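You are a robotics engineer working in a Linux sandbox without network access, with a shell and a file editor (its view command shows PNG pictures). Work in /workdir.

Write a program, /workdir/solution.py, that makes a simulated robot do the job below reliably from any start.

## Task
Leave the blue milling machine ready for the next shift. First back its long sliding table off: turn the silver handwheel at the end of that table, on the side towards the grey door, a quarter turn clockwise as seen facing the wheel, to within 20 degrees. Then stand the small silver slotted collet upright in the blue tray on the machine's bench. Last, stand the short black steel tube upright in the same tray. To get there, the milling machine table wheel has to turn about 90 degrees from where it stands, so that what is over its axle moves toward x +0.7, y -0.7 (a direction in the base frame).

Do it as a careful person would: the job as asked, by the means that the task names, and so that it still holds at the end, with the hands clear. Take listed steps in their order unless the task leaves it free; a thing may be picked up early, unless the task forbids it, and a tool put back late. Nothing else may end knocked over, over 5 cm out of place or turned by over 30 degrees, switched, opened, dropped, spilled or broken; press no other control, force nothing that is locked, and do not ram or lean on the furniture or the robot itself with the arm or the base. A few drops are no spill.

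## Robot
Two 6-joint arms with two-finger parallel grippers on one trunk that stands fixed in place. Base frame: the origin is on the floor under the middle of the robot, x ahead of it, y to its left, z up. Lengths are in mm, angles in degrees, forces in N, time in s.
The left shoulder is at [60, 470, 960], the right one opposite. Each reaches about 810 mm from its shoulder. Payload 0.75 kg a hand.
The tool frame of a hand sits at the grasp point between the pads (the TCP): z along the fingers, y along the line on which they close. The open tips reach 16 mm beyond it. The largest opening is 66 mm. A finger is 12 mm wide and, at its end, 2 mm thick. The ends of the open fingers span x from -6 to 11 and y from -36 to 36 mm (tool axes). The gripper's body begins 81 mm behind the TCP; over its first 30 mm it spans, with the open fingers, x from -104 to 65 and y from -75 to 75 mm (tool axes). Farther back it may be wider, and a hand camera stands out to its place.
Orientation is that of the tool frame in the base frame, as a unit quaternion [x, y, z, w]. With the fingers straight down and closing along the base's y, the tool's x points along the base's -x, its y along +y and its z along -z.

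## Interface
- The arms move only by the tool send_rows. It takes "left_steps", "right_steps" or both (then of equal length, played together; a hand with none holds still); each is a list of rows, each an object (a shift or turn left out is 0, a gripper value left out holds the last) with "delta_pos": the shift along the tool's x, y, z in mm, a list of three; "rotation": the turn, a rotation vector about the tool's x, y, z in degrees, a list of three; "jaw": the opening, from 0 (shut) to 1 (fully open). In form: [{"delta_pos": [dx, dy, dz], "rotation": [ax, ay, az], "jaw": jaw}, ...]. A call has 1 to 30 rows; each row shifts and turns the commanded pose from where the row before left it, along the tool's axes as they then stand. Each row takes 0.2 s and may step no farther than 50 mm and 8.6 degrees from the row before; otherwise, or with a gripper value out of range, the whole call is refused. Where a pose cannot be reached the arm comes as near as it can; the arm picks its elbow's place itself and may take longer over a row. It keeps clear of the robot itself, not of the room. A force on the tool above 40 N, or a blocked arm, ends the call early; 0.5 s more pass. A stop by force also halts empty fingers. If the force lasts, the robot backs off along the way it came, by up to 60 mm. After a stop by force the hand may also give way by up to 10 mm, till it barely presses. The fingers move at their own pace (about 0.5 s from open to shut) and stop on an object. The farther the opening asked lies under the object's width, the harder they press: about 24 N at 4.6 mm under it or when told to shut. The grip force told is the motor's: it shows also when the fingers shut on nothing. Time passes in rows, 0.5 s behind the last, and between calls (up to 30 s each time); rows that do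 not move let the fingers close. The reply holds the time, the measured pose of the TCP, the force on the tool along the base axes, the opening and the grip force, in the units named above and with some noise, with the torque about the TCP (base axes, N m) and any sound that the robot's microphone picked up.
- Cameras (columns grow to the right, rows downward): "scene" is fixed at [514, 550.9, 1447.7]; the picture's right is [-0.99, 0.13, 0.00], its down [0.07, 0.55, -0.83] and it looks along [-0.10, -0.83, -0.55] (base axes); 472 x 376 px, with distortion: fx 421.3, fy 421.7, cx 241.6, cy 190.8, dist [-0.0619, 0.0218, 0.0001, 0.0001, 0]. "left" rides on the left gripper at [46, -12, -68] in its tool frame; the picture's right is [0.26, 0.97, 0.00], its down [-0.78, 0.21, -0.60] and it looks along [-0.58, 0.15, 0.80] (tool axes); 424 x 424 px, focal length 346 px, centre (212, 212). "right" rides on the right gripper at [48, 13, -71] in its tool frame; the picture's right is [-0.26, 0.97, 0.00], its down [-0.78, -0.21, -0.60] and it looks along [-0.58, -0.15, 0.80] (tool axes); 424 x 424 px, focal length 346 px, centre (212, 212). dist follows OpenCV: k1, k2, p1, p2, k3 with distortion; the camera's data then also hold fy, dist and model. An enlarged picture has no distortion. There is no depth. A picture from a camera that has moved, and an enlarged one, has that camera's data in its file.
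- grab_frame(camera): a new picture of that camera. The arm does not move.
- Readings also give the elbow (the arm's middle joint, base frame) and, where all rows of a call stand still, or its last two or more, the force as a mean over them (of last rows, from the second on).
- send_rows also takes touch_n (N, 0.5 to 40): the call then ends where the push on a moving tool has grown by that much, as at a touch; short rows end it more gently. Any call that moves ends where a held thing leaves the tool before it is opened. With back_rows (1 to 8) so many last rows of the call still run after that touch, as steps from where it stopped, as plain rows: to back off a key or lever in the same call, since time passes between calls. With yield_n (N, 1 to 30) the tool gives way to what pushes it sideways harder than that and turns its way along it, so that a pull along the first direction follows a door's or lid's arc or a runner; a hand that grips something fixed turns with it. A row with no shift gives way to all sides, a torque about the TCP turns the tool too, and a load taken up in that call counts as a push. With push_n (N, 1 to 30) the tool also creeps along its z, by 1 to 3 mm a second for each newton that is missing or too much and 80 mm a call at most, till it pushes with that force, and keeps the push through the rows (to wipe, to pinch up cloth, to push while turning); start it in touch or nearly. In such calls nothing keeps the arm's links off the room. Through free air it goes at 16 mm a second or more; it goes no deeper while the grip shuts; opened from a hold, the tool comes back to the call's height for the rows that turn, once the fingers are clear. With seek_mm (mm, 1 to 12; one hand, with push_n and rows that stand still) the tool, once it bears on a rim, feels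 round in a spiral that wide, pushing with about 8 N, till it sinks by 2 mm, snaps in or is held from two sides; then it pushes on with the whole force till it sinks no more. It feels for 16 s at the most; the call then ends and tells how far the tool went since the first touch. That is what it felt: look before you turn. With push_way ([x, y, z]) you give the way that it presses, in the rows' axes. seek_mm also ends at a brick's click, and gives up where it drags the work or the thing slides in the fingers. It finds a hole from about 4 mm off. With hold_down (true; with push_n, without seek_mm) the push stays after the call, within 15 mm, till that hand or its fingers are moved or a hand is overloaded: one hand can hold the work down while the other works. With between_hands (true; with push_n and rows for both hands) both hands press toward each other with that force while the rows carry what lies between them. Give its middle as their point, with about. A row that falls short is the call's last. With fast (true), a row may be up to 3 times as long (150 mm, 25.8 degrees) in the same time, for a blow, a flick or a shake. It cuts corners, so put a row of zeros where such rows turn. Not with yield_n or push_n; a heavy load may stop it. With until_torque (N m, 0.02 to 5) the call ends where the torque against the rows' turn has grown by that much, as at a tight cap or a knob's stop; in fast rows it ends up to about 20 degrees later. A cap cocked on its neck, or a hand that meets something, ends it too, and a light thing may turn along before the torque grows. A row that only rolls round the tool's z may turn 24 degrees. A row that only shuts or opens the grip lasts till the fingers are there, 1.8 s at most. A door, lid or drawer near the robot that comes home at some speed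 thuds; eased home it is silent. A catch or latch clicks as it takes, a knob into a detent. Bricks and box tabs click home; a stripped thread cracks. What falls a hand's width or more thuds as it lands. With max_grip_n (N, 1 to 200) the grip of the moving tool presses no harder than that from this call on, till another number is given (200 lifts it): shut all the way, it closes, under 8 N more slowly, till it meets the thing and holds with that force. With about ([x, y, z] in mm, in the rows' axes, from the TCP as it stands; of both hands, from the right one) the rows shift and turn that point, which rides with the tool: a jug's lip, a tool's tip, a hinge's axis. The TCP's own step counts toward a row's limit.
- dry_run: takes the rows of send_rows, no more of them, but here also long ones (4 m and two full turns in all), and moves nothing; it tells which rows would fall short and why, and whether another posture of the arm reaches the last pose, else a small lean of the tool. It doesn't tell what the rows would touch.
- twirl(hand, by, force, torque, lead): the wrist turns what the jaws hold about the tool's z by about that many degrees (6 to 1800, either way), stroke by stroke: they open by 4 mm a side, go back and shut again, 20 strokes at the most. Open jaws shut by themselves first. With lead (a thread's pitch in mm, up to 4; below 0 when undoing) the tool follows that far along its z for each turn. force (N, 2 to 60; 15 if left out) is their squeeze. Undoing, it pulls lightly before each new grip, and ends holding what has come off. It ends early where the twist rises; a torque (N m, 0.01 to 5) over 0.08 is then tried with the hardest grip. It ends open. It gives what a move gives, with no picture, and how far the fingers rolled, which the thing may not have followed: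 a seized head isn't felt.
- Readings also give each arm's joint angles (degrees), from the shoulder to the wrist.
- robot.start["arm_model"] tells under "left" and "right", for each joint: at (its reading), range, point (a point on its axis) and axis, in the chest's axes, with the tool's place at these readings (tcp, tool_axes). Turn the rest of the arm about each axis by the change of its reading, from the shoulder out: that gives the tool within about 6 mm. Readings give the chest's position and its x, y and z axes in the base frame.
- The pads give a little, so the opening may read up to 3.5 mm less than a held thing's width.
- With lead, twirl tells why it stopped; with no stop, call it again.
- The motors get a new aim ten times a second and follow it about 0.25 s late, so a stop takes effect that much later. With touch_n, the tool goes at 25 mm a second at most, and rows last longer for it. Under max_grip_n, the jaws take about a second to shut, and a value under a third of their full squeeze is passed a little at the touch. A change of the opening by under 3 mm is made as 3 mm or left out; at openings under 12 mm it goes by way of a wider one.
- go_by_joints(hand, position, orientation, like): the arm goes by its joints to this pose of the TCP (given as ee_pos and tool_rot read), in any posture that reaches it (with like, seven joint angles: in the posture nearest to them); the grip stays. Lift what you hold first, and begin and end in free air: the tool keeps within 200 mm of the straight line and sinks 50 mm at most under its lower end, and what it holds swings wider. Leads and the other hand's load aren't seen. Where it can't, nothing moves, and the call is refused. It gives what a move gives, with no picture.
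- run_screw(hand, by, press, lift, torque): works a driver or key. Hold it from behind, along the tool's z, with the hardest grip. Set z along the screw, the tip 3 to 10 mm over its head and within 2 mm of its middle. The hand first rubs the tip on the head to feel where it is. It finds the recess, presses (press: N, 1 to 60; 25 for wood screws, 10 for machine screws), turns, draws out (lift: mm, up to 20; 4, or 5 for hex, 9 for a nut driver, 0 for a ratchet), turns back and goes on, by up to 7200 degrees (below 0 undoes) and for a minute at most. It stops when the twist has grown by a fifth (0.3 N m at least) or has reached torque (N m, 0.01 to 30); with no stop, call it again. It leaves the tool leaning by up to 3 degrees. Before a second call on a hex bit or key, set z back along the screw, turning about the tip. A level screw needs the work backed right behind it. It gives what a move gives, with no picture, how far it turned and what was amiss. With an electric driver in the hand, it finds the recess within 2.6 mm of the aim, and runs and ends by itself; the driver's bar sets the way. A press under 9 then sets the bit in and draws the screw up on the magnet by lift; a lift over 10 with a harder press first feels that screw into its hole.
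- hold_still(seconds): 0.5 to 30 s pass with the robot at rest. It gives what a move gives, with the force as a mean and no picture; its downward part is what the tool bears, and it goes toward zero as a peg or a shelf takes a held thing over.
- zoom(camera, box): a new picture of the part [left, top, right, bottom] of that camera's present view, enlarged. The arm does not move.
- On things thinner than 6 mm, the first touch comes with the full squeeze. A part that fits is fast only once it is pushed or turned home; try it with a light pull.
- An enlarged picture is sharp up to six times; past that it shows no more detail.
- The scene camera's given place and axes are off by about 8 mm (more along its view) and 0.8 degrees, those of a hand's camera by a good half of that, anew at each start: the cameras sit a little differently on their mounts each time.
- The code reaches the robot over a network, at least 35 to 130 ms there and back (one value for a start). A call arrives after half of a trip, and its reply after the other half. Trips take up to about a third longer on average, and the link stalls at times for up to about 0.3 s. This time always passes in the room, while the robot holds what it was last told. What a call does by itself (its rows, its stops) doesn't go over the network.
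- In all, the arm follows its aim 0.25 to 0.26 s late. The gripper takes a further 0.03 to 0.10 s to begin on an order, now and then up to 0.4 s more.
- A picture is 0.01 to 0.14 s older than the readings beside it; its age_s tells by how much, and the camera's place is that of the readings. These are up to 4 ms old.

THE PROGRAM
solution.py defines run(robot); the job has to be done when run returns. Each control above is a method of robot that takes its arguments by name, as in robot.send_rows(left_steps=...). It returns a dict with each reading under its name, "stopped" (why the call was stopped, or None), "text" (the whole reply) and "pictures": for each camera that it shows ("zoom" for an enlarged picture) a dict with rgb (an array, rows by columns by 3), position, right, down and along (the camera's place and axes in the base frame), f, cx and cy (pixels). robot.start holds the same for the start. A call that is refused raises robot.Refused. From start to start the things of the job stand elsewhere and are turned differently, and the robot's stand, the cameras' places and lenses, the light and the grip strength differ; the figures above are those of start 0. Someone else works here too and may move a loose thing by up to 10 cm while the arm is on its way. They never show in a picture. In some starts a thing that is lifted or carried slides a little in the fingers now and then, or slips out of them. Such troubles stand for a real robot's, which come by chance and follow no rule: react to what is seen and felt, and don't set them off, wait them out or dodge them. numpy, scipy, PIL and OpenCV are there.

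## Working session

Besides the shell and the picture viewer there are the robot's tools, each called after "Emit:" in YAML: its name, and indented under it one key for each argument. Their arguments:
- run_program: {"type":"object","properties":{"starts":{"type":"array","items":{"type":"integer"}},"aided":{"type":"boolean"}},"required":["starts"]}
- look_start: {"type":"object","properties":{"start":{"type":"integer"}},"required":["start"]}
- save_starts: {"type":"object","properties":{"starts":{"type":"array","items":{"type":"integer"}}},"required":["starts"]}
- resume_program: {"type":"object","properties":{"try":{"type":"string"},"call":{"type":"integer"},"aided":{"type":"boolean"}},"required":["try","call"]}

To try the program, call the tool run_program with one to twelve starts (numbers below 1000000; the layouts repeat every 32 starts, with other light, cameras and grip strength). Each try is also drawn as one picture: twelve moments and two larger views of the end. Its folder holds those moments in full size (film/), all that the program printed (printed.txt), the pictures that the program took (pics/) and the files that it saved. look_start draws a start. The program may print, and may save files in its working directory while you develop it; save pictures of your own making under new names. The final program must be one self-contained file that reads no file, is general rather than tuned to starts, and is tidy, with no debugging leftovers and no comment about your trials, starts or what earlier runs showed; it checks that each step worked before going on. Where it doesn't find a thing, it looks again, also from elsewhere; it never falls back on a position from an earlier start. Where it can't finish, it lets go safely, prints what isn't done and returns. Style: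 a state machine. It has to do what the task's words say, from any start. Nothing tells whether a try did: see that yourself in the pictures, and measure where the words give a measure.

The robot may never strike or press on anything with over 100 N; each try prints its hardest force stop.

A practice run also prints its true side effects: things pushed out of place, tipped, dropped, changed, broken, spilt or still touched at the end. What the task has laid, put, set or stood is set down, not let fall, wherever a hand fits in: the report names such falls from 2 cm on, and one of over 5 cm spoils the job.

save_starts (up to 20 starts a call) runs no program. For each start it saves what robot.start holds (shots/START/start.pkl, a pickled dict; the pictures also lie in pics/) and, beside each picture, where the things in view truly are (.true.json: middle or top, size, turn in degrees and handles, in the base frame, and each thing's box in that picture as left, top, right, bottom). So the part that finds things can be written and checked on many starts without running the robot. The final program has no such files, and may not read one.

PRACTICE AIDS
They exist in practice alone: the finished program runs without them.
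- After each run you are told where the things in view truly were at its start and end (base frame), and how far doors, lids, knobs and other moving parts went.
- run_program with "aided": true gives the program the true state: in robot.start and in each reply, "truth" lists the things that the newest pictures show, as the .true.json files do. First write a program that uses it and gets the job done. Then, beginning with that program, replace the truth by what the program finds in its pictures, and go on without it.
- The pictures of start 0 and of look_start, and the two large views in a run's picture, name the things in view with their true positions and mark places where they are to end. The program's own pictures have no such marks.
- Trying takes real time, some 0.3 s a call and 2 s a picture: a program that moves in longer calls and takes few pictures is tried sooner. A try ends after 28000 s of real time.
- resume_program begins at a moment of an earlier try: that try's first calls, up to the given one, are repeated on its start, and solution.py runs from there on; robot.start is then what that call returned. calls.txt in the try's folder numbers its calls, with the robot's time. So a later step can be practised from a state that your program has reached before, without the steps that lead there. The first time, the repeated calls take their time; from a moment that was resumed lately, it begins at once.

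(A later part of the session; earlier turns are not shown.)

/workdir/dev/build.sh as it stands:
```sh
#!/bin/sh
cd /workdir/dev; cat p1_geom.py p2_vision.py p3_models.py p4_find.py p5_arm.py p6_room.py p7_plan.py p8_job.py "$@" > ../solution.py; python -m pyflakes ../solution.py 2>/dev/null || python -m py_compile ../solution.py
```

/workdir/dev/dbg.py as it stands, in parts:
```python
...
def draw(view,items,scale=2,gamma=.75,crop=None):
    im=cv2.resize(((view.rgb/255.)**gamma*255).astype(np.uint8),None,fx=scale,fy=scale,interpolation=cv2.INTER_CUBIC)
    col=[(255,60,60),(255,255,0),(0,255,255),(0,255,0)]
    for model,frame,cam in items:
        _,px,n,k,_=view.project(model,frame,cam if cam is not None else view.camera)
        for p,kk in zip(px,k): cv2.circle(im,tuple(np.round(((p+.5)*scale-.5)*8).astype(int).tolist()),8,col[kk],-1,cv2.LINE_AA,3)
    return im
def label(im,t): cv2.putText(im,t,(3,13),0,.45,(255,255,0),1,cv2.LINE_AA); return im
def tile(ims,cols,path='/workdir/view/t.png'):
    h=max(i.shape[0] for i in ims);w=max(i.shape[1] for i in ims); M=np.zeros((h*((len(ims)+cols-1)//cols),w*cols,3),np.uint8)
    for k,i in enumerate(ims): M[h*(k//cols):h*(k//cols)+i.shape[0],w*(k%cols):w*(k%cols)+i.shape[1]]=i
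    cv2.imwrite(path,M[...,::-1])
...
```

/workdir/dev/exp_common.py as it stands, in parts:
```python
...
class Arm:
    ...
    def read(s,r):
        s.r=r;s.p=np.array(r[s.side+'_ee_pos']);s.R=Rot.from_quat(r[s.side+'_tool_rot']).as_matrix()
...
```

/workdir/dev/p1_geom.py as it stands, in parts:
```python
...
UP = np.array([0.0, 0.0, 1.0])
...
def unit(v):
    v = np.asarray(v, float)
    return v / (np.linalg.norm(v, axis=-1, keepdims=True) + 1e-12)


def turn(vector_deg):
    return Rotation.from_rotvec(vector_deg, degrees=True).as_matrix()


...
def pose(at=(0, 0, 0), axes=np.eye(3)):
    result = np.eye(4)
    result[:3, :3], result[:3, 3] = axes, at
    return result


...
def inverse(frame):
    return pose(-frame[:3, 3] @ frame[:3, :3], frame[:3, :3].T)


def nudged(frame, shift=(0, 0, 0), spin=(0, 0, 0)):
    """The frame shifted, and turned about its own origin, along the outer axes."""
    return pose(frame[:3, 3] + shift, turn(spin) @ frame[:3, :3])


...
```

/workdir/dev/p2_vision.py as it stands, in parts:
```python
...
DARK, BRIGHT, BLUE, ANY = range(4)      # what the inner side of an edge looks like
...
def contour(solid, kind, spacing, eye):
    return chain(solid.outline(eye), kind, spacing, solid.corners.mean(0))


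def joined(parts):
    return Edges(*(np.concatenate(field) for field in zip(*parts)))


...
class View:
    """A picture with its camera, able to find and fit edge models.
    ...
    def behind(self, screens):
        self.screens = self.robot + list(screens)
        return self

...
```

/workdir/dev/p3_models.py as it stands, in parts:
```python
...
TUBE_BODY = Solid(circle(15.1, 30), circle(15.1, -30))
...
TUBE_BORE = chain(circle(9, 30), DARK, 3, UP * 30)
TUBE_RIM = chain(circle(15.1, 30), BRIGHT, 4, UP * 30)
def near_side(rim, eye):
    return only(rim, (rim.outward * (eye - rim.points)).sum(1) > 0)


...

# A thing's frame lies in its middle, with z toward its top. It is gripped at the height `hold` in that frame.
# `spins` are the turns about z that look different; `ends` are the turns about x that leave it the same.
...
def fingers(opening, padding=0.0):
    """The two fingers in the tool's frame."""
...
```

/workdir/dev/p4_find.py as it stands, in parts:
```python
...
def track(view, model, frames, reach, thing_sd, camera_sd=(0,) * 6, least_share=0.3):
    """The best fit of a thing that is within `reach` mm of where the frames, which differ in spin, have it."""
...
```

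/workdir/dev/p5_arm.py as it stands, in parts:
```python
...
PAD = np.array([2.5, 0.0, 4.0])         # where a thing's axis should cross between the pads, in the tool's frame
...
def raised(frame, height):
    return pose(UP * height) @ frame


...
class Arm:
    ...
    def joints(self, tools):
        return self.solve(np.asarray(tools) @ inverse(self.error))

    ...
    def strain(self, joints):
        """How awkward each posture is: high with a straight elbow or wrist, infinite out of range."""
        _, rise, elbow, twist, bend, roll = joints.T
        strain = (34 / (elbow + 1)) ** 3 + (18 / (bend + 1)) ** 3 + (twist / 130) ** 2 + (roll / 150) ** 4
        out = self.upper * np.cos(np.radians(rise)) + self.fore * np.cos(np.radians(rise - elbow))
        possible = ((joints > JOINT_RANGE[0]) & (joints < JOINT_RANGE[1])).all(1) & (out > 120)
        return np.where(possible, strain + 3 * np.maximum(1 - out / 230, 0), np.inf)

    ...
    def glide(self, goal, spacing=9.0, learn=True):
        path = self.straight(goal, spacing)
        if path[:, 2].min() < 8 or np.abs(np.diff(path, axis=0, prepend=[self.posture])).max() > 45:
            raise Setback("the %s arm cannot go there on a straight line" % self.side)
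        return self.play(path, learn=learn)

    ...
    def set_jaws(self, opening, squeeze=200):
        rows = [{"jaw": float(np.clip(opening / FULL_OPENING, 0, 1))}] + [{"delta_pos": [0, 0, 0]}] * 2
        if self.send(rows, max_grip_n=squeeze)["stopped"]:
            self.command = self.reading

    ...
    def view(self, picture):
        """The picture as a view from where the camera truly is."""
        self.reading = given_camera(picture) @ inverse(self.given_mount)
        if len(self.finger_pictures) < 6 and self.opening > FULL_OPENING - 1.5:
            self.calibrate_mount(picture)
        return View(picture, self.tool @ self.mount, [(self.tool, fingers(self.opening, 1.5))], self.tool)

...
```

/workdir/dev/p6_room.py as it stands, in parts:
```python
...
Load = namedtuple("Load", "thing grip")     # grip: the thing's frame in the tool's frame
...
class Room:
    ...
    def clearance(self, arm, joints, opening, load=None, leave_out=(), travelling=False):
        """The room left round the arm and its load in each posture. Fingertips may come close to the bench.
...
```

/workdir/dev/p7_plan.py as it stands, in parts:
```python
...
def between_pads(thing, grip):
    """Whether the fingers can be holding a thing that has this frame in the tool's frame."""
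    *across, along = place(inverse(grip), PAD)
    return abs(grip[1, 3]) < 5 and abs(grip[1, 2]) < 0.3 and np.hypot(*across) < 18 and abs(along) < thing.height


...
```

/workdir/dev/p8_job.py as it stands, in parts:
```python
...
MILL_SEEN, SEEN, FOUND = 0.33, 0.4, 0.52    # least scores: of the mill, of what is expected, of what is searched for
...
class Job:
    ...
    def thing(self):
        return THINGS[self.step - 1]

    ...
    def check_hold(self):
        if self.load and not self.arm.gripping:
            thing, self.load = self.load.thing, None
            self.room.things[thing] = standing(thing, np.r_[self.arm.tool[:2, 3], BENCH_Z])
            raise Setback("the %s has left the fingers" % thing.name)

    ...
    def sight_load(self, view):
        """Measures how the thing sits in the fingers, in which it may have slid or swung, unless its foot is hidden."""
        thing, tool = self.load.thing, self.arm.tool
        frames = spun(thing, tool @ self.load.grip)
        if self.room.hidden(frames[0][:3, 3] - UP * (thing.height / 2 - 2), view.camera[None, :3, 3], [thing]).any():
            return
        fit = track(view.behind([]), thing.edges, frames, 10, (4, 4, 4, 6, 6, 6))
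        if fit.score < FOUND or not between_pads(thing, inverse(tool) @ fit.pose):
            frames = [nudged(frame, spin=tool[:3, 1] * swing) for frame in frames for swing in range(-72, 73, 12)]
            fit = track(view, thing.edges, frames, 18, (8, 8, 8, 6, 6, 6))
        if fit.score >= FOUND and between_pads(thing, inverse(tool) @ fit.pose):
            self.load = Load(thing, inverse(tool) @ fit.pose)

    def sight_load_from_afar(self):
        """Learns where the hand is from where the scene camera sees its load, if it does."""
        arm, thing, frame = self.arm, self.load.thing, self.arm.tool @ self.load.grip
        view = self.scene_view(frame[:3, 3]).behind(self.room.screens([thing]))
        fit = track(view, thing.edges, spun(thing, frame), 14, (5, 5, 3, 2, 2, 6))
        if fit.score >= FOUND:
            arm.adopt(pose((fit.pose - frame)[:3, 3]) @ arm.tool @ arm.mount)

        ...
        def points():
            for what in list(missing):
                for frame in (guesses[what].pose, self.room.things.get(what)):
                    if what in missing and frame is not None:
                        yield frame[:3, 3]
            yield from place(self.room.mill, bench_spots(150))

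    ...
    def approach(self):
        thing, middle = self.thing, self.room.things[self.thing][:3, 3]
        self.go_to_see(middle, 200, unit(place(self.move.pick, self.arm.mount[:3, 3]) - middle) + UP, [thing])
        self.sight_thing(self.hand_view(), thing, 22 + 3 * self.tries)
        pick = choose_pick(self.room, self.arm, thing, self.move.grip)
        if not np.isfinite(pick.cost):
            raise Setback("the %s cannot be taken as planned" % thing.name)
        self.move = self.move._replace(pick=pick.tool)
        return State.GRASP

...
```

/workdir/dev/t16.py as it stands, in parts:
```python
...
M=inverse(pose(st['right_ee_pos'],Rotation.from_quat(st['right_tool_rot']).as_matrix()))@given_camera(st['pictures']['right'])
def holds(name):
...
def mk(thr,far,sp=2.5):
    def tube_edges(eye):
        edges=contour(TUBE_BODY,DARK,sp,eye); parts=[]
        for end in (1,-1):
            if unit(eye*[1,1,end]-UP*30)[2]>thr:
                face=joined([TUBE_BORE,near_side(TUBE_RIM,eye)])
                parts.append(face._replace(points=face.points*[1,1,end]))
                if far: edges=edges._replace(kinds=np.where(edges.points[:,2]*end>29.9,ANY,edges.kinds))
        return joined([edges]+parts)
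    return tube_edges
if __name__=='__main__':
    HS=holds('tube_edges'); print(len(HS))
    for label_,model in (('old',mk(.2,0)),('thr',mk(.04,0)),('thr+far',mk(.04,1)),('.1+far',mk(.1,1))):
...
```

```bash
cd /workdir/dev; python - <<'E'
s=open('p3_models.py').read()
old=s[s.index('def tube_edges'):s.index("# A thing's frame lies")]
new='''def tube_edges(eye):
    outline = contour(TUBE_BODY, DARK, 2.5, eye)
    for end in (1, -1):
        if unit(eye * [1, 1, end] - UP * 30)[2] > 0.04:
            face = joined([TUBE_BORE, near_side(TUBE_RIM, eye)])
            return joined([outline._replace(kinds=np.where(outline.points[:, 2] * end > 29.9, ANY, DARK)),
                           face._replace(points=face.points * [1, 1, end])])
    return outline


'''
open('p3_models.py','w').write(s.replace(old,new))
s=open('p8_job.py').read()
old=s[s.index('        fit = track(view.behind([]), thing.edges, frames, 10'):s.index('    def sight_load_from_afar')]
new='''        unmoved = view.behind([]).fit(thing.edges, frames[0], (0.5,) * 6, reaches=(2, 2))
        fit = track(view, thing.edges, frames, 10, (4, 4, 4, 6, 6, 6))
        if fit.score < FOUND or not between_pads(thing, inverse(tool) @ fit.pose):
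            frames = [nudged(frame, spin=tool[:3, 1] * swing) for frame in frames for swing in range(-72, 73, 12)]
            fit = track(view, thing.edges, frames, 18, (8, 8, 8, 6, 6, 6))
        if fit.score >= max(FOUND, unmoved.score + 0.06) and between_pads(thing, inverse(tool) @ fit.pose):
            self.load = Load(thing, inverse(tool) @ fit.pose)

'''
s=s.replace(old,new).replace("thing, 22 + 3 * self.tries)","thing, 36)")
open('p8_job.py','w').write(s)
E
cat > t18.py <<'E'
from t16 import *
ims=[]
for H in holds('tube_edges'):
    if H[0][0] not in ('018_start19','018_start21','018_start23','018_start20'): continue
    G=None
    for run,n,pic,cam,pivot,frame,f in H[:5]:
        tool=pose(pivot,cam[:3,:3]@M[:3,:3].T)
        v=View(pic,cam,[(tool,fingers(29,1.5))],tool)
        fr=frame if G is None else cam@G
        un=v.fit(tube_edges,fr,(.5,)*6,reaches=(2,2))
        fit=track(v,tube_edges,[fr],10,(4,4,4,6,6,6))
        take=fit.score>=max(.52,un.score+.06)
        p=fit.pose if take else fr
        print(run,n,'%.2f %.2f'%(un.score,fit.score),take,(fit.pose-fr)[:3,3]); G=inverse(cam)@p
        ims.append(label(draw(v,[(tube_edges,p,None)],.75),'%s %d'%(run,n)))
tile(ims[:20],5)
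E
python t18.py
```

```text
018_start19 35 0.41 0.72 True [-2.04  0.14  1.74]
018_start19 38 0.52 0.73 True [ 2.78  1.2  -4.25]
018_start19 40 0.75 0.72 False [ 0.01  0.   -0.  ]
018_start19 43 0.75 0.72 False [-0.02 -0.01 -0.  ]
018_start19 45 0.78 0.78 False [-0.19 -0.09  0.04]
018_start20 47 0.63 0.66 False [ 0.58 -0.04 -0.74]
018_start20 50 0.55 0.72 True [ 0.38  0.44 -0.92]
018_start20 52 0.77 0.78 False [ 0.02 -0.1   0.08]
018_start20 55 0.77 0.77 False [ 0.02 -0.09  0.08]
018_start20 58 0.74 0.74 False [ 0.17 -0.03 -0.03]
018_start21 36 0.35 0.81 True [-0.54 -0.23 -2.38]
018_start21 39 0.28 0.79 True [-0.06 -0.03 -6.28]
018_start21 41 0.78 0.79 False [ 0.04  0.02 -0.04]
018_start21 44 0.78 0.78 False [ 0.07  0.02 -0.09]
018_start21 46 0.77 0.79 False [ 0.05  0.05 -0.1 ]
018_start23 36 0.78 0.80 False [-0.06  0.69 -0.15]
018_start23 39 0.24 0.82 True [ 3.05  3.12 -2.23]
018_start23 41 0.73 0.74 False [-0.09 -0.04  0.07]
018_start23 44 0.69 0.70 False [-1.54 -1.32  0.7 ]
018_start23 46 0.58 0.66 True [-1.55 -1.34  0.6 ]
```

View /workdir/view/t.png

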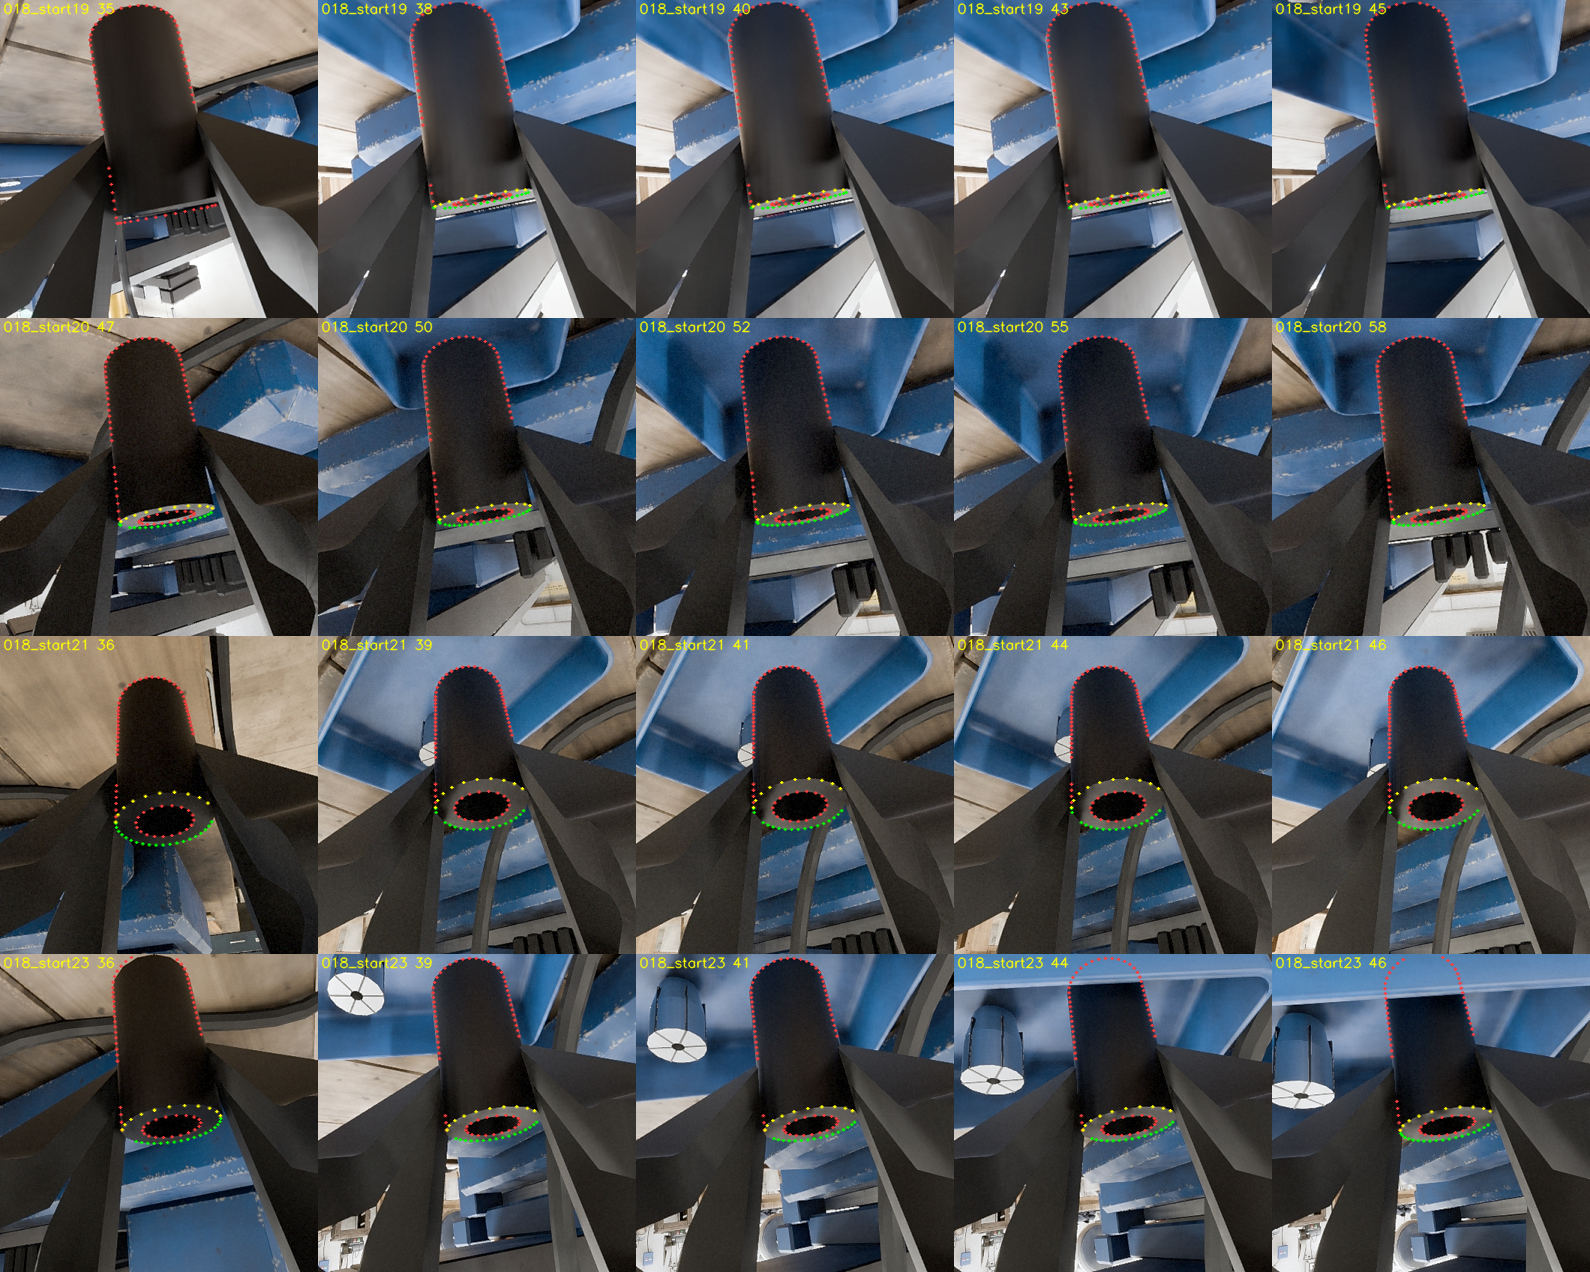

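```bash
cd /workdir/dev; cat > topple.py <<'E'


_TOPPLED=set()
def _topple(name):
    f=getattr(Job,name)
    def g(self):
        if self.thing not in _TOPPLED:
            _TOPPLED.add(self.thing); a=self.arm
            for sign in (1,-1):
                goal=a.tool@pose(PAD)@pose(axes=turn([0,sign*42,0]))@pose(-PAD)
                if name=='carry': goal=raised(goal,-15)
                if np.isfinite(a.strain(a.joints(goal)))[0] and self.room.clearance(a,a.joints(goal),40,leave_out=[self.thing])[0]>0:
                    a.glide(goal); break
            else: print('hook: no tilt')
            a.set_jaws(2*self.thing.radius+12); print('hook: dropped',self.thing.name)
            self.check_hold()
        return f(self)
    setattr(Job,name,g)
E
echo "_topple('carry')" > hookA.py; echo "_topple('set_down')" > hookB.py; ./build.sh log.py topple.py hookA.py
```

```text
(no output)
```

Emit:
run_program:
  starts: [6,13,31,24]
  aided: true

```text
start 6: the program ran to its end; ended at 205 s after 87 calls; force stops 0; side effects: collet tipped; collet was let fall 4 cm into its place; picture: runs/019_start6/film.png
truly, at the start (base frame, mm): milling machine table wheel middle [676.0, -395.0, 1046.0], turned to -0.0 degrees (shut -7200.0, open 7200.0); collet middle [443.0, 34.0, 867.0], turned 135.0 degrees; out tray top [513.0, -240.0, 855.0], turned 130.0 degrees; steel spacer middle [448.0, -21.0, 880.0], turned 140.0 degrees
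truly, at the end (base frame, mm): milling machine table wheel middle [675.0, -395.0, 1053.0], turned to 92.8 degrees (shut -7200.0, open 7200.0); collet middle [470.0, 19.0, 861.0], turned 65.0 degrees; out tray top [513.0, -240.0, 855.0], turned 130.0 degrees; steel spacer middle [448.0, -21.0, 880.0], turned 140.0 degrees
truly, parts that move: milling machine table wheel turns from -7200 (shut) to 7200 (open) degrees: -0 at the start, -0.3 to 92.9 on the way, 92.8 at the end; milling machine cross wheel turns from -2400 (shut) to 4800 (open) degrees: -0 at the start, -0 to -0 on the way, -0 at the end; milling machine table slides from -60 (shut) to 60 (open) mm: -0 at the start, -0 to 0.8 on the way, 0.8 at the end; milling machine vice jaw slides from -1 (shut) to 46 (open) mm: -0 at the start, -0 to -0 on the way, -0 at the end; mill drawer unit chucks drawer slides from 0 (shut) to 257 (open) mm: 0 at the start, 0 to 0 on the way, 0 at the end; mill drawer unit parallels drawer slides from 0 (shut) to 257 (open) mm: 0 at the start, 0 to 0 on the way, 0 at the end
hook: no tilt
hook: dropped collet
CARRY: the collet has left the fingers
PLAN: no arm can take the collet
PLAN: no arm can take the collet
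PLAN: no arm can take the collet
APPROACH: the collet is not where it was
PLAN: no arm can take the collet
PLAN: no arm can take the collet
PLAN: no arm can take the collet
PLAN: no arm can take the collet
Not done: stand the collet in the tray; stand the tube in the tray; see that both stand.
end: setbacks 9 cpu 63 {'tube': array([449., -27., 880.]), 'collet': array([470.,  11., 862.])}

start 13: the program ran to its end; ended at 108 s after 55 calls; force stops 0; side effects: collet tipped; collet was let fall 4 cm into its place; picture: runs/019_start13/film.png
truly, at the start (base frame, mm): milling machine table wheel middle [676.0, -395.0, 1046.0], turned to -0.0 degrees (shut -7200.0, open 7200.0); collet middle [332.0, -65.0, 867.0], turned -125.0 degrees; out tray top [542.0, -230.0, 855.0], turned 166.0 degrees; steel spacer middle [465.0, -41.0, 880.0], turned -177.0 degrees; dispatch tray middle [542.0, -230.0, 871.0], turned 166.0 degrees
truly, at the end (base frame, mm): milling machine table wheel middle [675.0, -395.0, 1053.0], turned to 90.1 degrees (shut -7200.0, open 7200.0); collet middle [345.0, -54.0, 861.0], turned -68.0 degrees; out tray top [542.0, -230.0, 855.0], turned 166.0 degrees; steel spacer middle [465.0, -41.0, 880.0], turned -177.0 degrees; dispatch tray middle [542.0, -230.0, 871.0], turned 166.0 degrees; mill drawer unit chucks drawer middle [571.0, 52.0, 641.0], slid to 0.0 (shut 0.0, open 257.0)
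truly, parts that move: milling machine table wheel turns from -7200 (shut) to 7200 (open) degrees: -0 at the start, -0 to 90.1 on the way, 90.1 at the end; milling machine cross wheel turns from -2400 (shut) to 4800 (open) degrees: -0 at the start, -0 to -0 on the way, -0 at the end; milling machine table slides from -60 (shut) to 60 (open) mm: 0.2 at the start, 0.2 to 0.8 on the way, 0.8 at the end; milling machine vice jaw slides from -1 (shut) to 46 (open) mm: -0 at the start, -0 to -0 on the way, -0 at the end; mill drawer unit chucks drawer slides from 0 (shut) to 257 (open) mm: 0 at the start, 0 to 0 on the way, 0 at the end; mill drawer unit parallels drawer slides from 0 (shut) to 257 (open) mm: 0 at the start, 0 to 0 on the way, 0 at the end
hook: dropped collet
CARRY: the collet has left the fingers
RECOVER: the right arm cannot go there on a straight line
RECOVER: the right arm cannot go there on a straight line
RECOVER: the right arm cannot go there on a straight line
RECOVER: the right arm cannot go there on a straight line
RECOVER: the right arm cannot go there on a straight line
RECOVER: the right arm cannot go there on a straight line
RECOVER: the right arm cannot go there on a straight line
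RECOVER: the right arm cannot go there on a straight line
WITHDRAW: the right arm cannot go there on a straight line
Not done: stand the collet in the tray; stand the tube in the tray; see that both stand.
end: setbacks 10 cpu 21 {'tube': array([471., -35., 880.]), 'collet': array([344., -56., 867.])}

start 31: the program ran to its end; ended at 478 s after 256 calls; force stops 0; side effects: bush tipped; picture: runs/019_start31/film.png
truly, at the start (base frame, mm): milling machine table wheel middle [757.0, -202.0, 1046.0], turned to -0.0 degrees (shut -7200.0, open 7200.0); collet middle [291.0, -72.0, 867.0], turned -140.0 degrees; out tray top [488.0, -175.0, 855.0], turned -11.0 degrees; steel spacer middle [274.0, -185.0, 880.0], turned 16.0 degrees; dispatch tray middle [488.0, -175.0, 871.0], turned -11.0 degrees
truly, at the end (base frame, mm): milling machine table wheel middle [757.0, -203.0, 1053.0], turned to 95.1 degrees (shut -7200.0, open 7200.0); collet middle [526.0, -155.0, 871.0], turned -68.0 degrees; out tray top [488.0, -175.0, 855.0], turned -11.0 degrees; steel spacer middle [244.0, -160.0, 864.0], turned -23.0 degrees; dispatch tray middle [488.0, -175.0, 871.0], turned -11.0 degrees; aluminium block middle [480.0, 440.0, 870.0], turned -10.0 degrees; aluminium block middle [420.0, 530.0, 870.0], turned -80.0 degrees
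truly, parts that move: milling machine table wheel turns from -7200 (shut) to 7200 (open) degrees: -0 at the start, -1.3 to 95.3 on the way, 95.1 at the end; milling machine table slides from -60 (shut) to 60 (open) mm: -0 at the start, -0 to 0.8 on the way, 0.8 at the end; milling machine vice jaw slides from -1 (shut) to 46 (open) mm: -0 at the start, -0 to -0 on the way, -0 at the end; mill drawer unit chucks drawer slides from 0 (shut) to 257 (open) mm: 0 at the start, 0 to 0 on the way, 0 at the end; mill drawer unit parallels drawer slides from 0 (shut) to 257 (open) mm: 0 at the start, 0 to 0 on the way, 0 at the end; milling machine saddle slides from -20 (shut) to 40 (open) mm: -0 at the start, -0 to -0 on the way, -0 at the end; milling machine spindle turns from 0 (shut) to 360 (open) degrees: 0 at the start, 0 to 0 on the way, 0 at the end
READ_WHEEL: the crank is not where it was
GRASP: the collet is not where it was
hook: dropped collet
CARRY: the collet has left the fingers
APPROACH: the collet is not where it was
hook: dropped tube
CARRY: the tube has left the fingers
APPROACH: the tube cannot be taken as planned
SURVEY: the tube is not to be found
GRASP: the tube is not where it was
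PLAN: no arm can take the tube
PLAN: no arm can take the tube
PLAN: no arm can take the tube
PLAN: no arm can take the tube
PLAN: no arm can take the tube
Not done: stand the tube in the tray; see that both stand.
end: setbacks 13 cpu 158 {'tube': array([376., -39., 871.]), 'collet': array([ 536., -162.,  872.])}

start 24: the program ran to its end; ended at 355 s after 178 calls; force stops 13, the hardest at 49 N; side effects: collet tipped; collet was let fall 4 cm into its place; picture: runs/019_start24/film.png
truly, at the start (base frame, mm): milling machine table wheel middle [807.0, -152.0, 1046.0], turned to -0.0 degrees (shut -7200.0, open 7200.0); collet middle [315.0, -100.0, 867.0], turned 85.0 degrees; out tray top [597.0, -105.0, 855.0], turned -99.0 degrees; steel spacer middle [364.0, -54.0, 880.0], turned -37.0 degrees; dispatch tray middle [597.0, -105.0, 871.0], turned -99.0 degrees
truly, at the end (base frame, mm): milling machine table wheel middle [806.0, -152.0, 1052.0], turned to 89.1 degrees (shut -7200.0, open 7200.0); collet middle [321.0, -99.0, 861.0], turned 105.0 degrees; out tray top [597.0, -105.0, 855.0], turned -99.0 degrees; steel spacer middle [364.0, -54.0, 880.0], turned -37.0 degrees
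truly, parts that move: milling machine table wheel turns from -7200 (shut) to 7200 (open) degrees: -0 at the start, -0 to 89.3 on the way, 89.1 at the end; milling machine table slides from -60 (shut) to 60 (open) mm: -0 at the start, -0 to 0.7 on the way, 0.7 at the end; milling machine vice jaw slides from -1 (shut) to 46 (open) mm: 0 at the start, 0 to 0 on the way, 0 at the end; mill drawer unit chucks drawer slides from 0 (shut) to 257 (open) mm: 0 at the start, 0 to 0 on the way, 0 at the end; mill drawer unit parallels drawer slides from 0 (shut) to 257 (open) mm: 0 at the start, 0 to 0 on the way, 0 at the end
hook: dropped collet
CARRY: the collet has left the fingers
  stop: 142.9 stopped in row 4 (right hand): the force on the tool passed its limit  [ 35.  40.  69.  42.  84. -10.]
  stop: 144.2 stopped in row 4 (right hand): the force on the tool passed its limit  [ 35.  41.  69.  42.  83. -10.]
GRASP: the right hand stays 21 mm from its aim
  stop: 173.1 stopped in row 3 (right hand): the force on the tool passed its limit  [36. 41. 68. 40. 83. -7.]
GRASP: the right hand stays 15 mm from its aim
  stop: 204.9 stopped in row 4 (right hand): the force on the tool passed its limit  [36. 40. 68. 41. 84. -7.]
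  stop: 207.9 stopped in row 4 (right hand): the force on the tool passed its limit  [36. 40. 68. 41. 84. -7.]
GRASP: the right hand stays 20 mm from its aim
  stop: 237.0 stopped in row 4 (right hand): the force on the tool passed its limit  [35. 39. 66. 42. 86. -8.]
  stop: 238.4 stopped in row 4 (right hand): the force on the tool passed its limit  [35. 39. 67. 42. 86. -8.]
GRASP: the right hand stays 22 mm from its aim
  stop: 266.9 stopped in row 4 (right hand): the force on the tool passed its limit  [36. 40. 67. 40. 84. -7.]
  stop: 268.3 stopped in row 4 (right hand): the force on the tool passed its limit  [36. 40. 67. 40. 84. -7.]
GRASP: the right hand stays 21 mm from its aim
  stop: 299.1 stopped in row 4 (right hand): the force on the tool passed its limit  [ 35.  43.  72.  42.  79. -10.]
  stop: 300.6 stopped in row 4 (right hand): the force on the tool passed its limit  [35. 43. 72. 42. 79. -9.]
GRASP: the right hand stays 23 mm from its aim
APPROACH: the collet cannot be taken as planned
  stop: 344.9 stopped in row 4 (right hand): the force on the tool passed its limit  [35. 40. 67. 40. 85. -7.]
  stop: 346.2 stopped in row 4 (right hand): the force on the tool passed its limit  [35. 40. 67. 40. 85. -7.]
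GRASP: the right hand stays 22 mm from its aim
Not done: stand the collet in the tray; stand the tube in the tray; see that both stand.
end: setbacks 9 cpu 73 {'tube': array([363., -53., 880.]), 'collet': array([320., -98., 862.])}
```

```bash
cd /workdir/runs; for s in 6 31; do echo == $s; grep -v '^      t' 019_start$s/log.txt | grep -A75 "left the fingers" | grep -v "RECOVER\|SURVEY\|search tray" | cut -c1-150 | head -n 70; done
```

```text
== 6
== 31
```

```bash
cd /workdir/runs; grep -A42 "left the fingers" 019_start24/log.txt | cut -c1-200; echo; grep -B4 -A8 "left the fingers" 019_start13/log.txt | cut -c1-200
```

```text
(no output)
```

```bash
cd /workdir/runs; for s in 6 31; do echo == $s; grep -v '^      t' 019_start$s/log.txt | tac | sed '/^RECOVER/!b' | tac > /tmp/l; n=$(grep -n "^CARRY\|^GRASP" /tmp/l | head -1 | cut -d: -f1); tail -n +$n /tmp/l | grep -v "RECOVER\|SURVEY\|search tray" | cut -c1-130 | head -n $((s==6?45:110)); done
```

```text
== 6
GRASP cpu 20 err [ 3.2 -2.5  4.6] [-0.   3.4  0.3]
    #14 track collet_edges 0.71/0.94 at [443.2  27.5 867. ] moved [1.1 2.2 0. ] [0.  0.  0.5] hand [-0.9 -1.7 -1.9] [ 0.8 -0.1  0.
    #15 track collet_edges 0.76/1.00 at [443.4  27.8 867. ] moved [0.1 0.3 0. ] [0. 0. 0.] hand [-0.6 -1.2  0.8] [ 0.2 -0.2  0. ]
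    #16 track collet_edges 0.74/1.00 at [443.4  28.  867. ] moved [0.1 0.2 0. ] [ 0.   0.  -0.2] hand [-0.2 -0.7  0.8] [0.  0.2 0.
    #18 search collet_edges 0.39/1.00 (array([445.9, -32.8, 866.9]), array([-0.,  0.,  1.]))
    #19 search tube_edges 0.71/1.00 (array([449.7, -26.9, 879.9]), array([-0., -0.,  1.]))
    #20 search collet_edges 0.35/0.49 (array([446.4, -34.1, 867. ]), array([-0., -0.,  1.]))
    #21 search collet_edges 0.64/0.52 (array([470.9,  11.7, 862.1]), array([ 0.8, -0.5,  0.1]))
    #22 track collet_edges 0.68/0.51 at [469.8  11.  861.9] moved [-1.1 -0.7 -0.3] [-0.5  0.3 -4.2] hand [ 0.  0. -0.] [0. 0. 0.]
PLAN cpu 26 err [ 6.5 -0.9  3.2] [0.  2.4 0.2]
  SETBACK no arm can take the collet
    #24 search collet_edges 0.35/1.00 (array([445.3, -32.5, 866.9]), array([-0., -0.,  1.]))
    #25 search tube_edges 0.71/1.00 (array([449.7, -26.9, 879.9]), array([-0., -0.,  1.]))
    #26 search collet_edges 0.38/0.47 (array([446.5, -33.9, 867. ]), array([-0., -0.,  1.]))
    #27 search collet_edges 0.64/0.52 (array([470.9,  11.8, 862.1]), array([ 0.8, -0.5,  0.1]))
    #28 track collet_edges 0.65/0.55 at [469.9  11.1 861.8] moved [-1.  -0.7 -0.3] [ 18.8 -12.2  -1.3] hand [ 0.  0. -0.] [0. 0. 0
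PLAN cpu 31 err [ 6.5 -0.9  3.2] [0.  2.4 0.2]
  SETBACK no arm can take the collet
    #30 search collet_edges 0.33/1.00 (array([460.1, -11.6, 866.9]), array([-0., -0.,  1.]))
    #31 search tube_edges 0.71/1.00 (array([449.8, -26.8, 879.9]), array([-0., -0.,  1.]))
    #32 search collet_edges 0.35/0.48 (array([441.9, -29.2, 867. ]), array([ 0., -0.,  1.]))
    #33 search collet_edges 0.59/0.52 (array([470.8,  11.9, 862.1]), array([ 0.8, -0.6,  0.1]))
    #34 track collet_edges 0.67/0.49 at [469.8  11.  861.8] moved [-1.  -1.  -0.2] [-0.4  0.3 -3.4] hand [ 0.  0. -0.] [0. 0. 0.]
PLAN cpu 36 err [ 6.5 -0.9  3.2] [0.  2.4 0.2]
  SETBACK no arm can take the collet
    #36 search collet_edges 0.36/1.00 (array([444.3, -31.5, 866.9]), array([-0., -0.,  1.]))
    #37 search tube_edges 0.70/1.00 (array([449.6, -26.9, 879.9]), array([-0., -0.,  1.]))
    #38 search collet_edges 0.37/0.48 (array([441.9, -29.1, 866.9]), array([-0., -0.,  1.]))
    #39 search collet_edges 0.57/0.59 (array([470.8,   9.5, 862.1]), array([-0.9,  0.5, -0.1]))
    #40 track collet_edges 0.54/0.61 at [470.9   9.6 862.2] moved [0.1 0.1 0. ] [-0.8 -1.   0.5] hand [ 0.  0. -0.] [0. 0. 0.]
PLAN cpu 42 err [ 6.5 -0.9  3.2] [0.  2.4 0.2]
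  plan 17.8 right lean 61 [[ 67.4  16.2  31.5 -60.3  76.8 -62. ]] [[ 23.   60.1  94.6  40.1  27.7 -61. ]]
APPROACH cpu 42 err [ 6.5 -0.9  3.2] [0.  2.4 0.2]
    #41 track collet_edges 0.32/1.00 at [460.3  14.1 863.3] moved [-9.8  5.1  0. ] [-22.4  11.7   0.3] hand [ 1.9 -1.   2.5] [-0.1
  SETBACK the collet is not where it was
    #43 search collet_edges 0.31/1.00 (array([459.9, -12.4, 867.1]), array([-0., -0.,  1.]))
    #44 search tube_edges 0.71/1.00 (array([449.6, -27. , 879.9]), array([-0., -0.,  1.]))
    #45 search collet_edges 0.36/0.48 (array([442. , -29.1, 866.9]), array([ 0., -0.,  1.]))
    #46 search collet_edges 0.63/0.49 (array([469.8,  11. , 861.8]), array([ 0.8, -0.6,  0.1]))
    #47 track collet_edges 0.69/0.49 at [469.9  11.1 861.7] moved [ 0.   0.1 -0.1] [ 4.5 -5.6 -1.9] hand [ 0.  0. -0.] [0. 0. 0.]
PLAN cpu 48 err [ 6.5 -0.9  3.2] [0.  2.4 0.2]
  SETBACK no arm can take the collet
    #49 search collet_edges 0.31/1.00 (array([459.9, -12.4, 867.1]), array([-0., -0.,  1.]))
    #50 search tube_edges 0.70/1.00 (array([449.7, -26.9, 879.9]), array([-0., -0.,  1.]))
    #51 search collet_edges 0.35/0.48 (array([441.9, -29.3, 867. ]), array([-0., -0.,  1.]))
== 31
GRASP cpu 18 err [ 1.7 -4.   2.5] [ 0.7 -0.1 -1.3]
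    #15 track collet_edges 0.72/1.00 at [289.5 -83.5 867. ] moved [1.6 0.  0. ] [ 0.   0.  -0.7] hand [-1.3 -0.   0.4] [ 1.2 -0.2 
    #16 track collet_edges 0.11/1.00 at [290.1 -83.3 867. ] moved [0.6 0.2 0. ] [ 0.   0.  36.2] hand [-2.2 -1.  -1.8] [-0.4  0.1 
  SETBACK the collet is not where it was
    #18 search collet_edges 0.41/1.00 (array([ 281.1, -200. ,  867. ]), array([ 0., -0.,  1.]))
    #19 search tube_edges 0.75/1.00 (array([ 272. , -196.4,  880.3]), array([-0., -0.,  1.]))
    #20 search collet_edges 0.69/1.00 (array([ 339.8, -155.7,  867.6]), array([-0.,  0.,  1.]))
PLAN cpu 23 err [ 2.5 -3.2  1.9] [-0.1 -1.1 -1.2]
  plan 0.9 right lean 15 [[ 52.2  64.6  96.9 -10.9  46.7  42.5]] [[ 32.3  51.9  75.5  12.6  58.  -54.9]]
APPROACH cpu 24 err [ 2.5 -3.2  1.9] [-0.1 -1.1 -1.2]
    #21 track collet_edges 0.73/1.00 at [ 333.1 -152.3  867. ] moved [-6.4  3.1  0. ] [ 0.   0.  -0.2] hand [ 1.3 -0.6 -1.9] [ 1.2
GRASP cpu 24 err [ 1.5 -3.5  4. ] [-1.2 -1.  -1. ]
    #22 track collet_edges 0.74/1.00 at [ 334.9 -153.5  867. ] moved [ 1.8 -1.2  0. ] [0.  0.  0.1] hand [-1.5  1.   1.6] [-0.6  0
    #23 track collet_edges 0.78/1.00 at [ 335.4 -153.6  867. ] moved [ 0.5 -0.1  0. ] [ 0.   0.  -0.1] hand [-2.   0.6  0.8] [-0.1
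    #24 track collet_edges 0.80/1.00 at [ 335.7 -153.6  867. ] moved [ 0.3 -0.   0. ] [ 0.   0.  -0.2] hand [-1.4  0.1  1.3] [0.  
    #26 search collet_edges 0.41/1.00 (array([ 276.5, -198.3,  867. ]), array([ 0., -0.,  1.]))
    #27 search tube_edges 0.74/1.00 (array([ 268.3, -194.8,  880.3]), array([-0., -0.,  1.]))
    #28 search collet_edges 0.35/0.49 (array([ 273. , -201.3,  867. ]), array([ 0., -0.,  1.]))
    #29 search collet_edges 0.54/0.47 (array([ 237.8, -173.2,  862. ]), array([ 0.6,  0.8, -0.1]))
    #30 track collet_edges 0.55/0.44 at [ 238.6 -174.1  861.4] moved [ 0.8 -0.9 -0.6] [16.4 17.7 -3.2] hand [0. 0. 0.] [0. 0. 0.]
PLAN cpu 30 err [ 4.6 -0.6 -0.7] [-0.6 -1.  -1.3]
  plan 25.7 right lean 56 [[  74.    39.7   74.5  -26.7  103.7 -137.9]] [[ 51.   45.1  86.8 -77.2  59.  -54.7]]
APPROACH cpu 31 err [ 4.6 -0.6 -0.7] [-0.6 -1.  -1.3]
    #31 track collet_edges 0.19/0.77 at [ 256.3 -181.5  862.1] moved [17.2 -7.1  0. ] [6.8 8.2 2. ] hand [-3.4  1.4  0.5] [ 0.6  1
  SETBACK the collet is not where it was
    #33 search collet_edges 0.42/1.00 (array([ 275.5, -199.1,  867.1]), array([ 0., -0.,  1.]))
    #34 search tube_edges 0.75/1.00 (array([ 268.6, -194.9,  880.5]), array([-0., -0.,  1.]))
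    #35 search collet_edges 0.37/0.48 (array([ 273. , -201.3,  867. ]), array([ 0., -0.,  1.]))
    #36 search collet_edges 0.46/0.47 (array([ 237.7, -173.2,  861.9]), array([ 0.6,  0.8, -0. ]))
    #37 track collet_edges 0.48/0.46 at [ 238.7 -174.1  861.3] moved [ 1.  -0.9 -0.6] [ 1.7 -2.6 -3.5] hand [0. 0. 0.] [0. 0. 0.]
    #38 search collet_edges 0.36/0.49 (array([ 273. , -201.5,  866.9]), array([ 0., -0.,  1.]))
    #39 search collet_edges 0.41/1.00 (array([ 342.9, -154. ,  862.3]), array([-0.8, -0.6,  0. ]))
    #40 track collet_edges 0.49/1.00 at [ 342.9 -154.1  862.4] moved [ 0.  -0.   0.1] [-37.1 -29.5  -0.2] hand [0. 0. 0.] [0. 0. 0
    #41 search collet_edges 0.37/0.45 (array([ 273.4, -201.6,  867. ]), array([ 0., -0.,  1.]))
    #42 search collet_edges 0.45/0.46 (array([ 239.5, -173. ,  861.7]), array([0.7, 0.7, 0. ]))
    #43 track collet_edges 0.51/0.45 at [ 238.7 -173.7  861.2] moved [-0.8 -0.8 -0.5] [ 4.  11.7  7.5] hand [0. 0. 0.] [0. 0. 0.]
    #44 search collet_edges 0.23/1.00 (array([ 227.8, -108.9,  867. ]), array([0., 0., 1.]))
    #45 search collet_edges 0.43/0.95 (array([ 343.5, -157.2,  861.8]), array([ 0.9,  0.5, -0.1]))
    #46 track collet_edges 0.59/1.00 at [ 343.3 -152.6  862.6] moved [-0.2  4.6  0.7] [19.6  7.4 -3.6] hand [0. 0. 0.] [0. 0. 0.]
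PLAN cpu 40 err [ 4.6 -0.6 -0.7] [-0.6 -1.  -1.3]
  plan 22.9 right lean 25 [[44.6 36.2 54.9  6.  97.1 19.6]] [[  16.5   44.3   84.7   83.6   55.3 -121.5]]
APPROACH cpu 42 err [ 4.6 -0.6 -0.7] [-0.6 -1.  -1.3]
    #47 track collet_edges 0.67/1.00 at [ 342.1 -146.4  862.2] moved [-1.   6.1  0. ] [ 2.6  0.1 -3.6] hand [ 0.2 -1.2 -5.9] [-1.2
GRASP cpu 42 err [ 1.3 -1.6  4.2] [ 0.8 -1.9 -1.7]
    #48 track collet_edges 0.69/1.00 at [ 343.5 -147.9  862.2] moved [ 1.4 -1.5  0. ] [ 0.3 -2.8 -0.7] hand [-1.1  1.2 -0.5] [ 0.2
    #49 track collet_edges 0.71/1.00 at [ 343.4 -148.   862.2] moved [-0. -0.  0.] [ 0.  -0.5 -0.2] hand [0.1 0.1 1.1] [-0.1  0.2 
    #50 track collet_edges 0.70/1.00 at [ 343.5 -147.9  862.2] moved [0.1 0.  0. ] [ 1.6 -0.   1.2] hand [-0.3 -0.1  0.6] [-0.2  0
CARRY cpu 43 err [ 2.5 -0.2  3.2] [ 0.4 -0.6 -1.6]
    #51 track collet_edges 0.72/0.77 at [ 340.8 -148.2  905.2] moved [-0.1  0.  -0.5] [ 0.   0.1 -2.6] hand [ 0. -0. -0.] [0. 0. 0
SET_DOWN cpu 43 err [ 2.5 -0.2  3.2] [ 0.4 -0.6 -1.6]
    #52 track tray_edges 0.59/0.54 at [ 484.  -177.3  850.1] moved [0.  1.  0.1] [ 0.   0.  -0.8] hand [0. 0. 0.] [0. 0. 0.]
    #53 track tray_edges 0.51/0.15 at [ 488.1 -178.8  850. ] moved [ 4.  -0.5  0. ] [0. 0. 0.] hand [-3.2  0.4 -5.6] [-0.9  1.3  0
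    #54 track collet_edges 0.69/0.77 at [ 520.8 -158.1  925.9] moved [ 0.2  0.1 -0.3] [-1.9  0.7 -0.8] hand [0. 0. 0.] [0. 0. 0.]
    #55 track tray_edges 0.75/0.19 at [ 488.1 -178.3  850. ] moved [0.  0.5 0. ] [0. 0. 0.] hand [-0.  -1.5 -0.1] [ 1.7 -0.4  0.1]
    #56 track collet_edges 0.66/0.77 at [ 528.7 -159.7  900.7] moved [ 0.1  0.1 -0.2] [-1.7  1.3 -0.6] hand [0. 0. 0.] [0. 0. 0.]
    #57 track tray_edges none
RELEASE cpu 44 err [8.5 2.6 4. ] [-1.  -1.2 -1. ]
    #58 track tray_edges none
CHECK cpu 44 err [8.5 2.6 4. ] [-1.  -1.2 -1. ]
    #59 track tray_edges 0.80/0.63 at [ 484.2 -177.7  850. ] moved [-3.9  0.6  0. ] [0. 0. 0.] hand [ 2.1 -0.3  3. ] [-0.9 -2.4 -1
    #60 track collet_edges 0.71/1.00 at [ 520.7 -159.4  871.5] moved [-6.3 -2.4  0. ] [ 0.  -0.  -0.3] hand [ 5.   1.9 -5.8] [-0.7
    #62 search tube_edges 0.74/1.00 (array([ 262.8, -192. ,  880.5]), array([-0., -0.,  1.]))
PLAN cpu 47 err [2.1 0.2 7.7] [ 1.4 -1.4  0.1]
  plan 0.5 right lean 15 [[ 50.5  80.4 113.4   8.4  45.1 -25.6]] [[ 35.5  56.6  78.5   4.3  54.9 -11.8]]
APPROACH cpu 48 err [2.1 0.2 7.7] [ 1.4 -1.4  0.1]
    #63 track tube_edges 0.87/1.00 at [ 267.7 -193.5  880. ] moved [ 5.3 -1.7  0. ] [0.  0.  0.3] hand [-1.   0.3  3.9] [-1.5  0.3
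GRASP cpu 48 err [2.4 1.3 3.9] [ 1.7  0.  -0.1]
    #64 track tube_edges 0.88/1.00 at [ 269.2 -192.7  880. ] moved [1.5 0.8 0. ] [ 0.   0.  -0.4] hand [-1.1 -0.6  1.7] [-0.5  0.1
    #65 track tube_edges 0.88/1.00 at [ 269.3 -192.7  880. ] moved [0.2 0.  0. ] [ 0.   0.  -2.5] hand [-0.7 -0.1  0.4] [0.  0.1 0
    #66 track tube_edges 0.86/1.00 at [ 269.5 -192.6  880. ] moved [0.1 0.  0. ] [ 0.   0.  -3.6] hand [-0.5 -0.2  0.7] [ 0.4 -0.1
    #68 search collet_edges 0.45/1.00 (array([ 522.1, -158.3,  867.2]), array([0., 0., 1.]))
    #69 search tube_edges 0.27/1.00 (array([ 289.5, -264.8,  880.1]), array([-0., -0.,  1.]))
    #70 search collet_edges 0.67/1.00 (array([ 521.3, -158.2,  867.5]), array([ 0., -0.,  1.]))
    #71 search tube_edges 0.22/0.94 (array([ 421.4, -210.4,  879.9]), array([-0.,  0.,  1.]))
    #72 search tube_edges 0.35/0.87 (array([ 535.4, -196. ,  865.1]), array([0.2, 1. , 0.1]))
    #73 track tube_edges 0.35/0.87 at [ 535.4 -195.9  865.1] moved [ 0.  0. -0.] [ 0.9  0.2 -0.2] hand [0. 0. 0.] [0. 0. 0.]
    #74 search tube_edges 0.23/0.94 (array([ 564.1, -164.2,  880. ]), array([ 0., -0.,  1.]))
    #75 search tube_edges 0.41/0.71 (array([ 422.6, -227.2,  865.1]), array([ 1.,  0., -0.]))
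    #76 track tube_edges 0.41/0.71 at [ 422.5 -227.1  865. ] moved [-0.1  0.  -0.1] [0.5 0.7 0.2] hand [0. 0. 0.] [0. 0. 0.]
    #77 search tube_edges 0.26/1.00 (array([ 242.6, -221.9,  880. ]), array([-0., -0.,  1.]))
    #78 search tube_edges 0.38/1.00 (array([ 248.2, -171.3,  864.9]), array([0.5, 0.9, 0.1]))
    #79 track tube_edges 0.37/1.00 at [ 248.1 -171.   864.6] moved [-0.1  0.3 -0.3] [ 0.2 -0.3 -0. ] hand [0. 0. 0.] [0. 0. 0.]
    #80 search tube_edges 0.23/0.95 (array([ 420.5, -209.9,  880.1]), array([-0.,  0.,  1.]))
    #81 search tube_edges 0.47/0.56 (array([356.7, -49.9, 865.1]), array([-0.9,  0.5,  0. ]))
    #82 track tube_edges 0.47/0.56 at [356.6 -49.8 865.1] moved [-0.1  0.  -0. ] [0.  0.3 0.1] hand [0. 0. 0.] [0. 0. 0.]
    #83 search tube_edges 0.24/0.68 (array([367.2, -46.2, 879.9]), array([ 0., -0.,  1.]))
    #84 search tube_edges 0.39/0.68 (array([357. , -50.1, 865.4]), array([-0.9,  0.5,  0. ]))
    #85 track tube_edges 0.40/0.68 at [356.9 -50.1 865.4] moved [-0.1  0.   0. ] [0.3 0.5 0.1] hand [0. 0. 0.] [0. 0. 0.]
    #86 search tube_edges 0.16/0.55 (array([359.9, -52.4, 879.9]), array([-0.,  0.,  1.]))
    #87 search tube_edges 0.30/0.83 (array([264.3,  61.1, 865.2]), array([-0.,  1., -0.]))
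    #88 track tube_edges 0.30/0.83 at [264.3  61.1 865.2] moved [ 0. -0.  0.] [0. 0. 0.] hand [0. 0. 0.] [0. 0. 0.]
    #89 search tube_edges 0.23/0.95 (array([ 421.4, -210.3,  880.1]), array([-0., -0.,  1.]))
    #90 search tube_edges 0.38/0.71 (array([ 422.7, -227.2,  865.1]), array([ 1., -0., -0.]))
    #91 track tube_edges 0.37/0.71 at [ 422.8 -227.2  865.1] moved [ 0. -0.  0.] [0.2 0.3 0.1] hand [0. 0. 0.] [0. 0. 0.]
    #92 search tube_edges 0.23/0.68 (array([367.1, -45.8, 880.2]), array([-0., -0.,  1.]))
    #93 search tube_edges 0.39/0.68 (array([356.7, -49.9, 865.2]), array([-0.9,  0.5,  0. ]))
    #94 track tube_edges 0.40/0.68 at [356.5 -49.8 865.1] moved [-0.2  0.1 -0.1] [0.2 0.4 0.1] hand [0. 0. 0.] [0. 0. 0.]
    #95 search tube_edges 0.13/0.64 (array([470.8, -48.5, 879.8]), array([0., 0., 1.]))
    #96 search tube_edges 0.00/0.00 
    #97 search tube_edges 0.23/0.94 (array([ 540.1, -164. ,  880. ]), array([0., 0., 1.]))
    #98 search tube_edges 0.37/1.00 (array([ 641.8, -225.2,  865.1]), array([ 1.,  0., -0.]))
    #99 track tube_edges 0.37/1.00 at [ 641.7 -225.2  865. ] moved [-0.1  0.  -0.1] [ 0.  -0.   0.1] hand [0. 0. 0.] [0. 0. 0.]
    #100 search tube_edges 0.20/1.00 (array([ 587.1, -149.7,  879.9]), array([ 0., -0.,  1.]))
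    #101 search tube_edges 0.31/0.67 (array([514.1, -68.3, 865.1]), array([-0.,  1.,  0.]))
    #102 track tube_edges 0.31/0.67 at [514.1 -68.2 865.2] moved [-0.   0.1  0. ] [ 0.4  0.1 -0.1] hand [0. 0. 0.] [0. 0. 0.]
    #103 search tube_edges 0.00/0.00 
    #104 search tube_edges 0.00/0.00 
    #105 search tube_edges 0.27/0.56 (array([636.6, -66.8, 879.9]), array([-0.,  0.,  1.]))
    #106 search tube_edges 0.41/0.71 (array([ 642. , -224.8,  865.2]), array([ 1., -0., -0.]))
    #107 track tube_edges 0.44/0.63 at [ 643.  -224.6  865.2] moved [1.1 0.1 0. ] [-0.   5.5  1.4] hand [0. 0. 0.] [0. 0. 0.]
```

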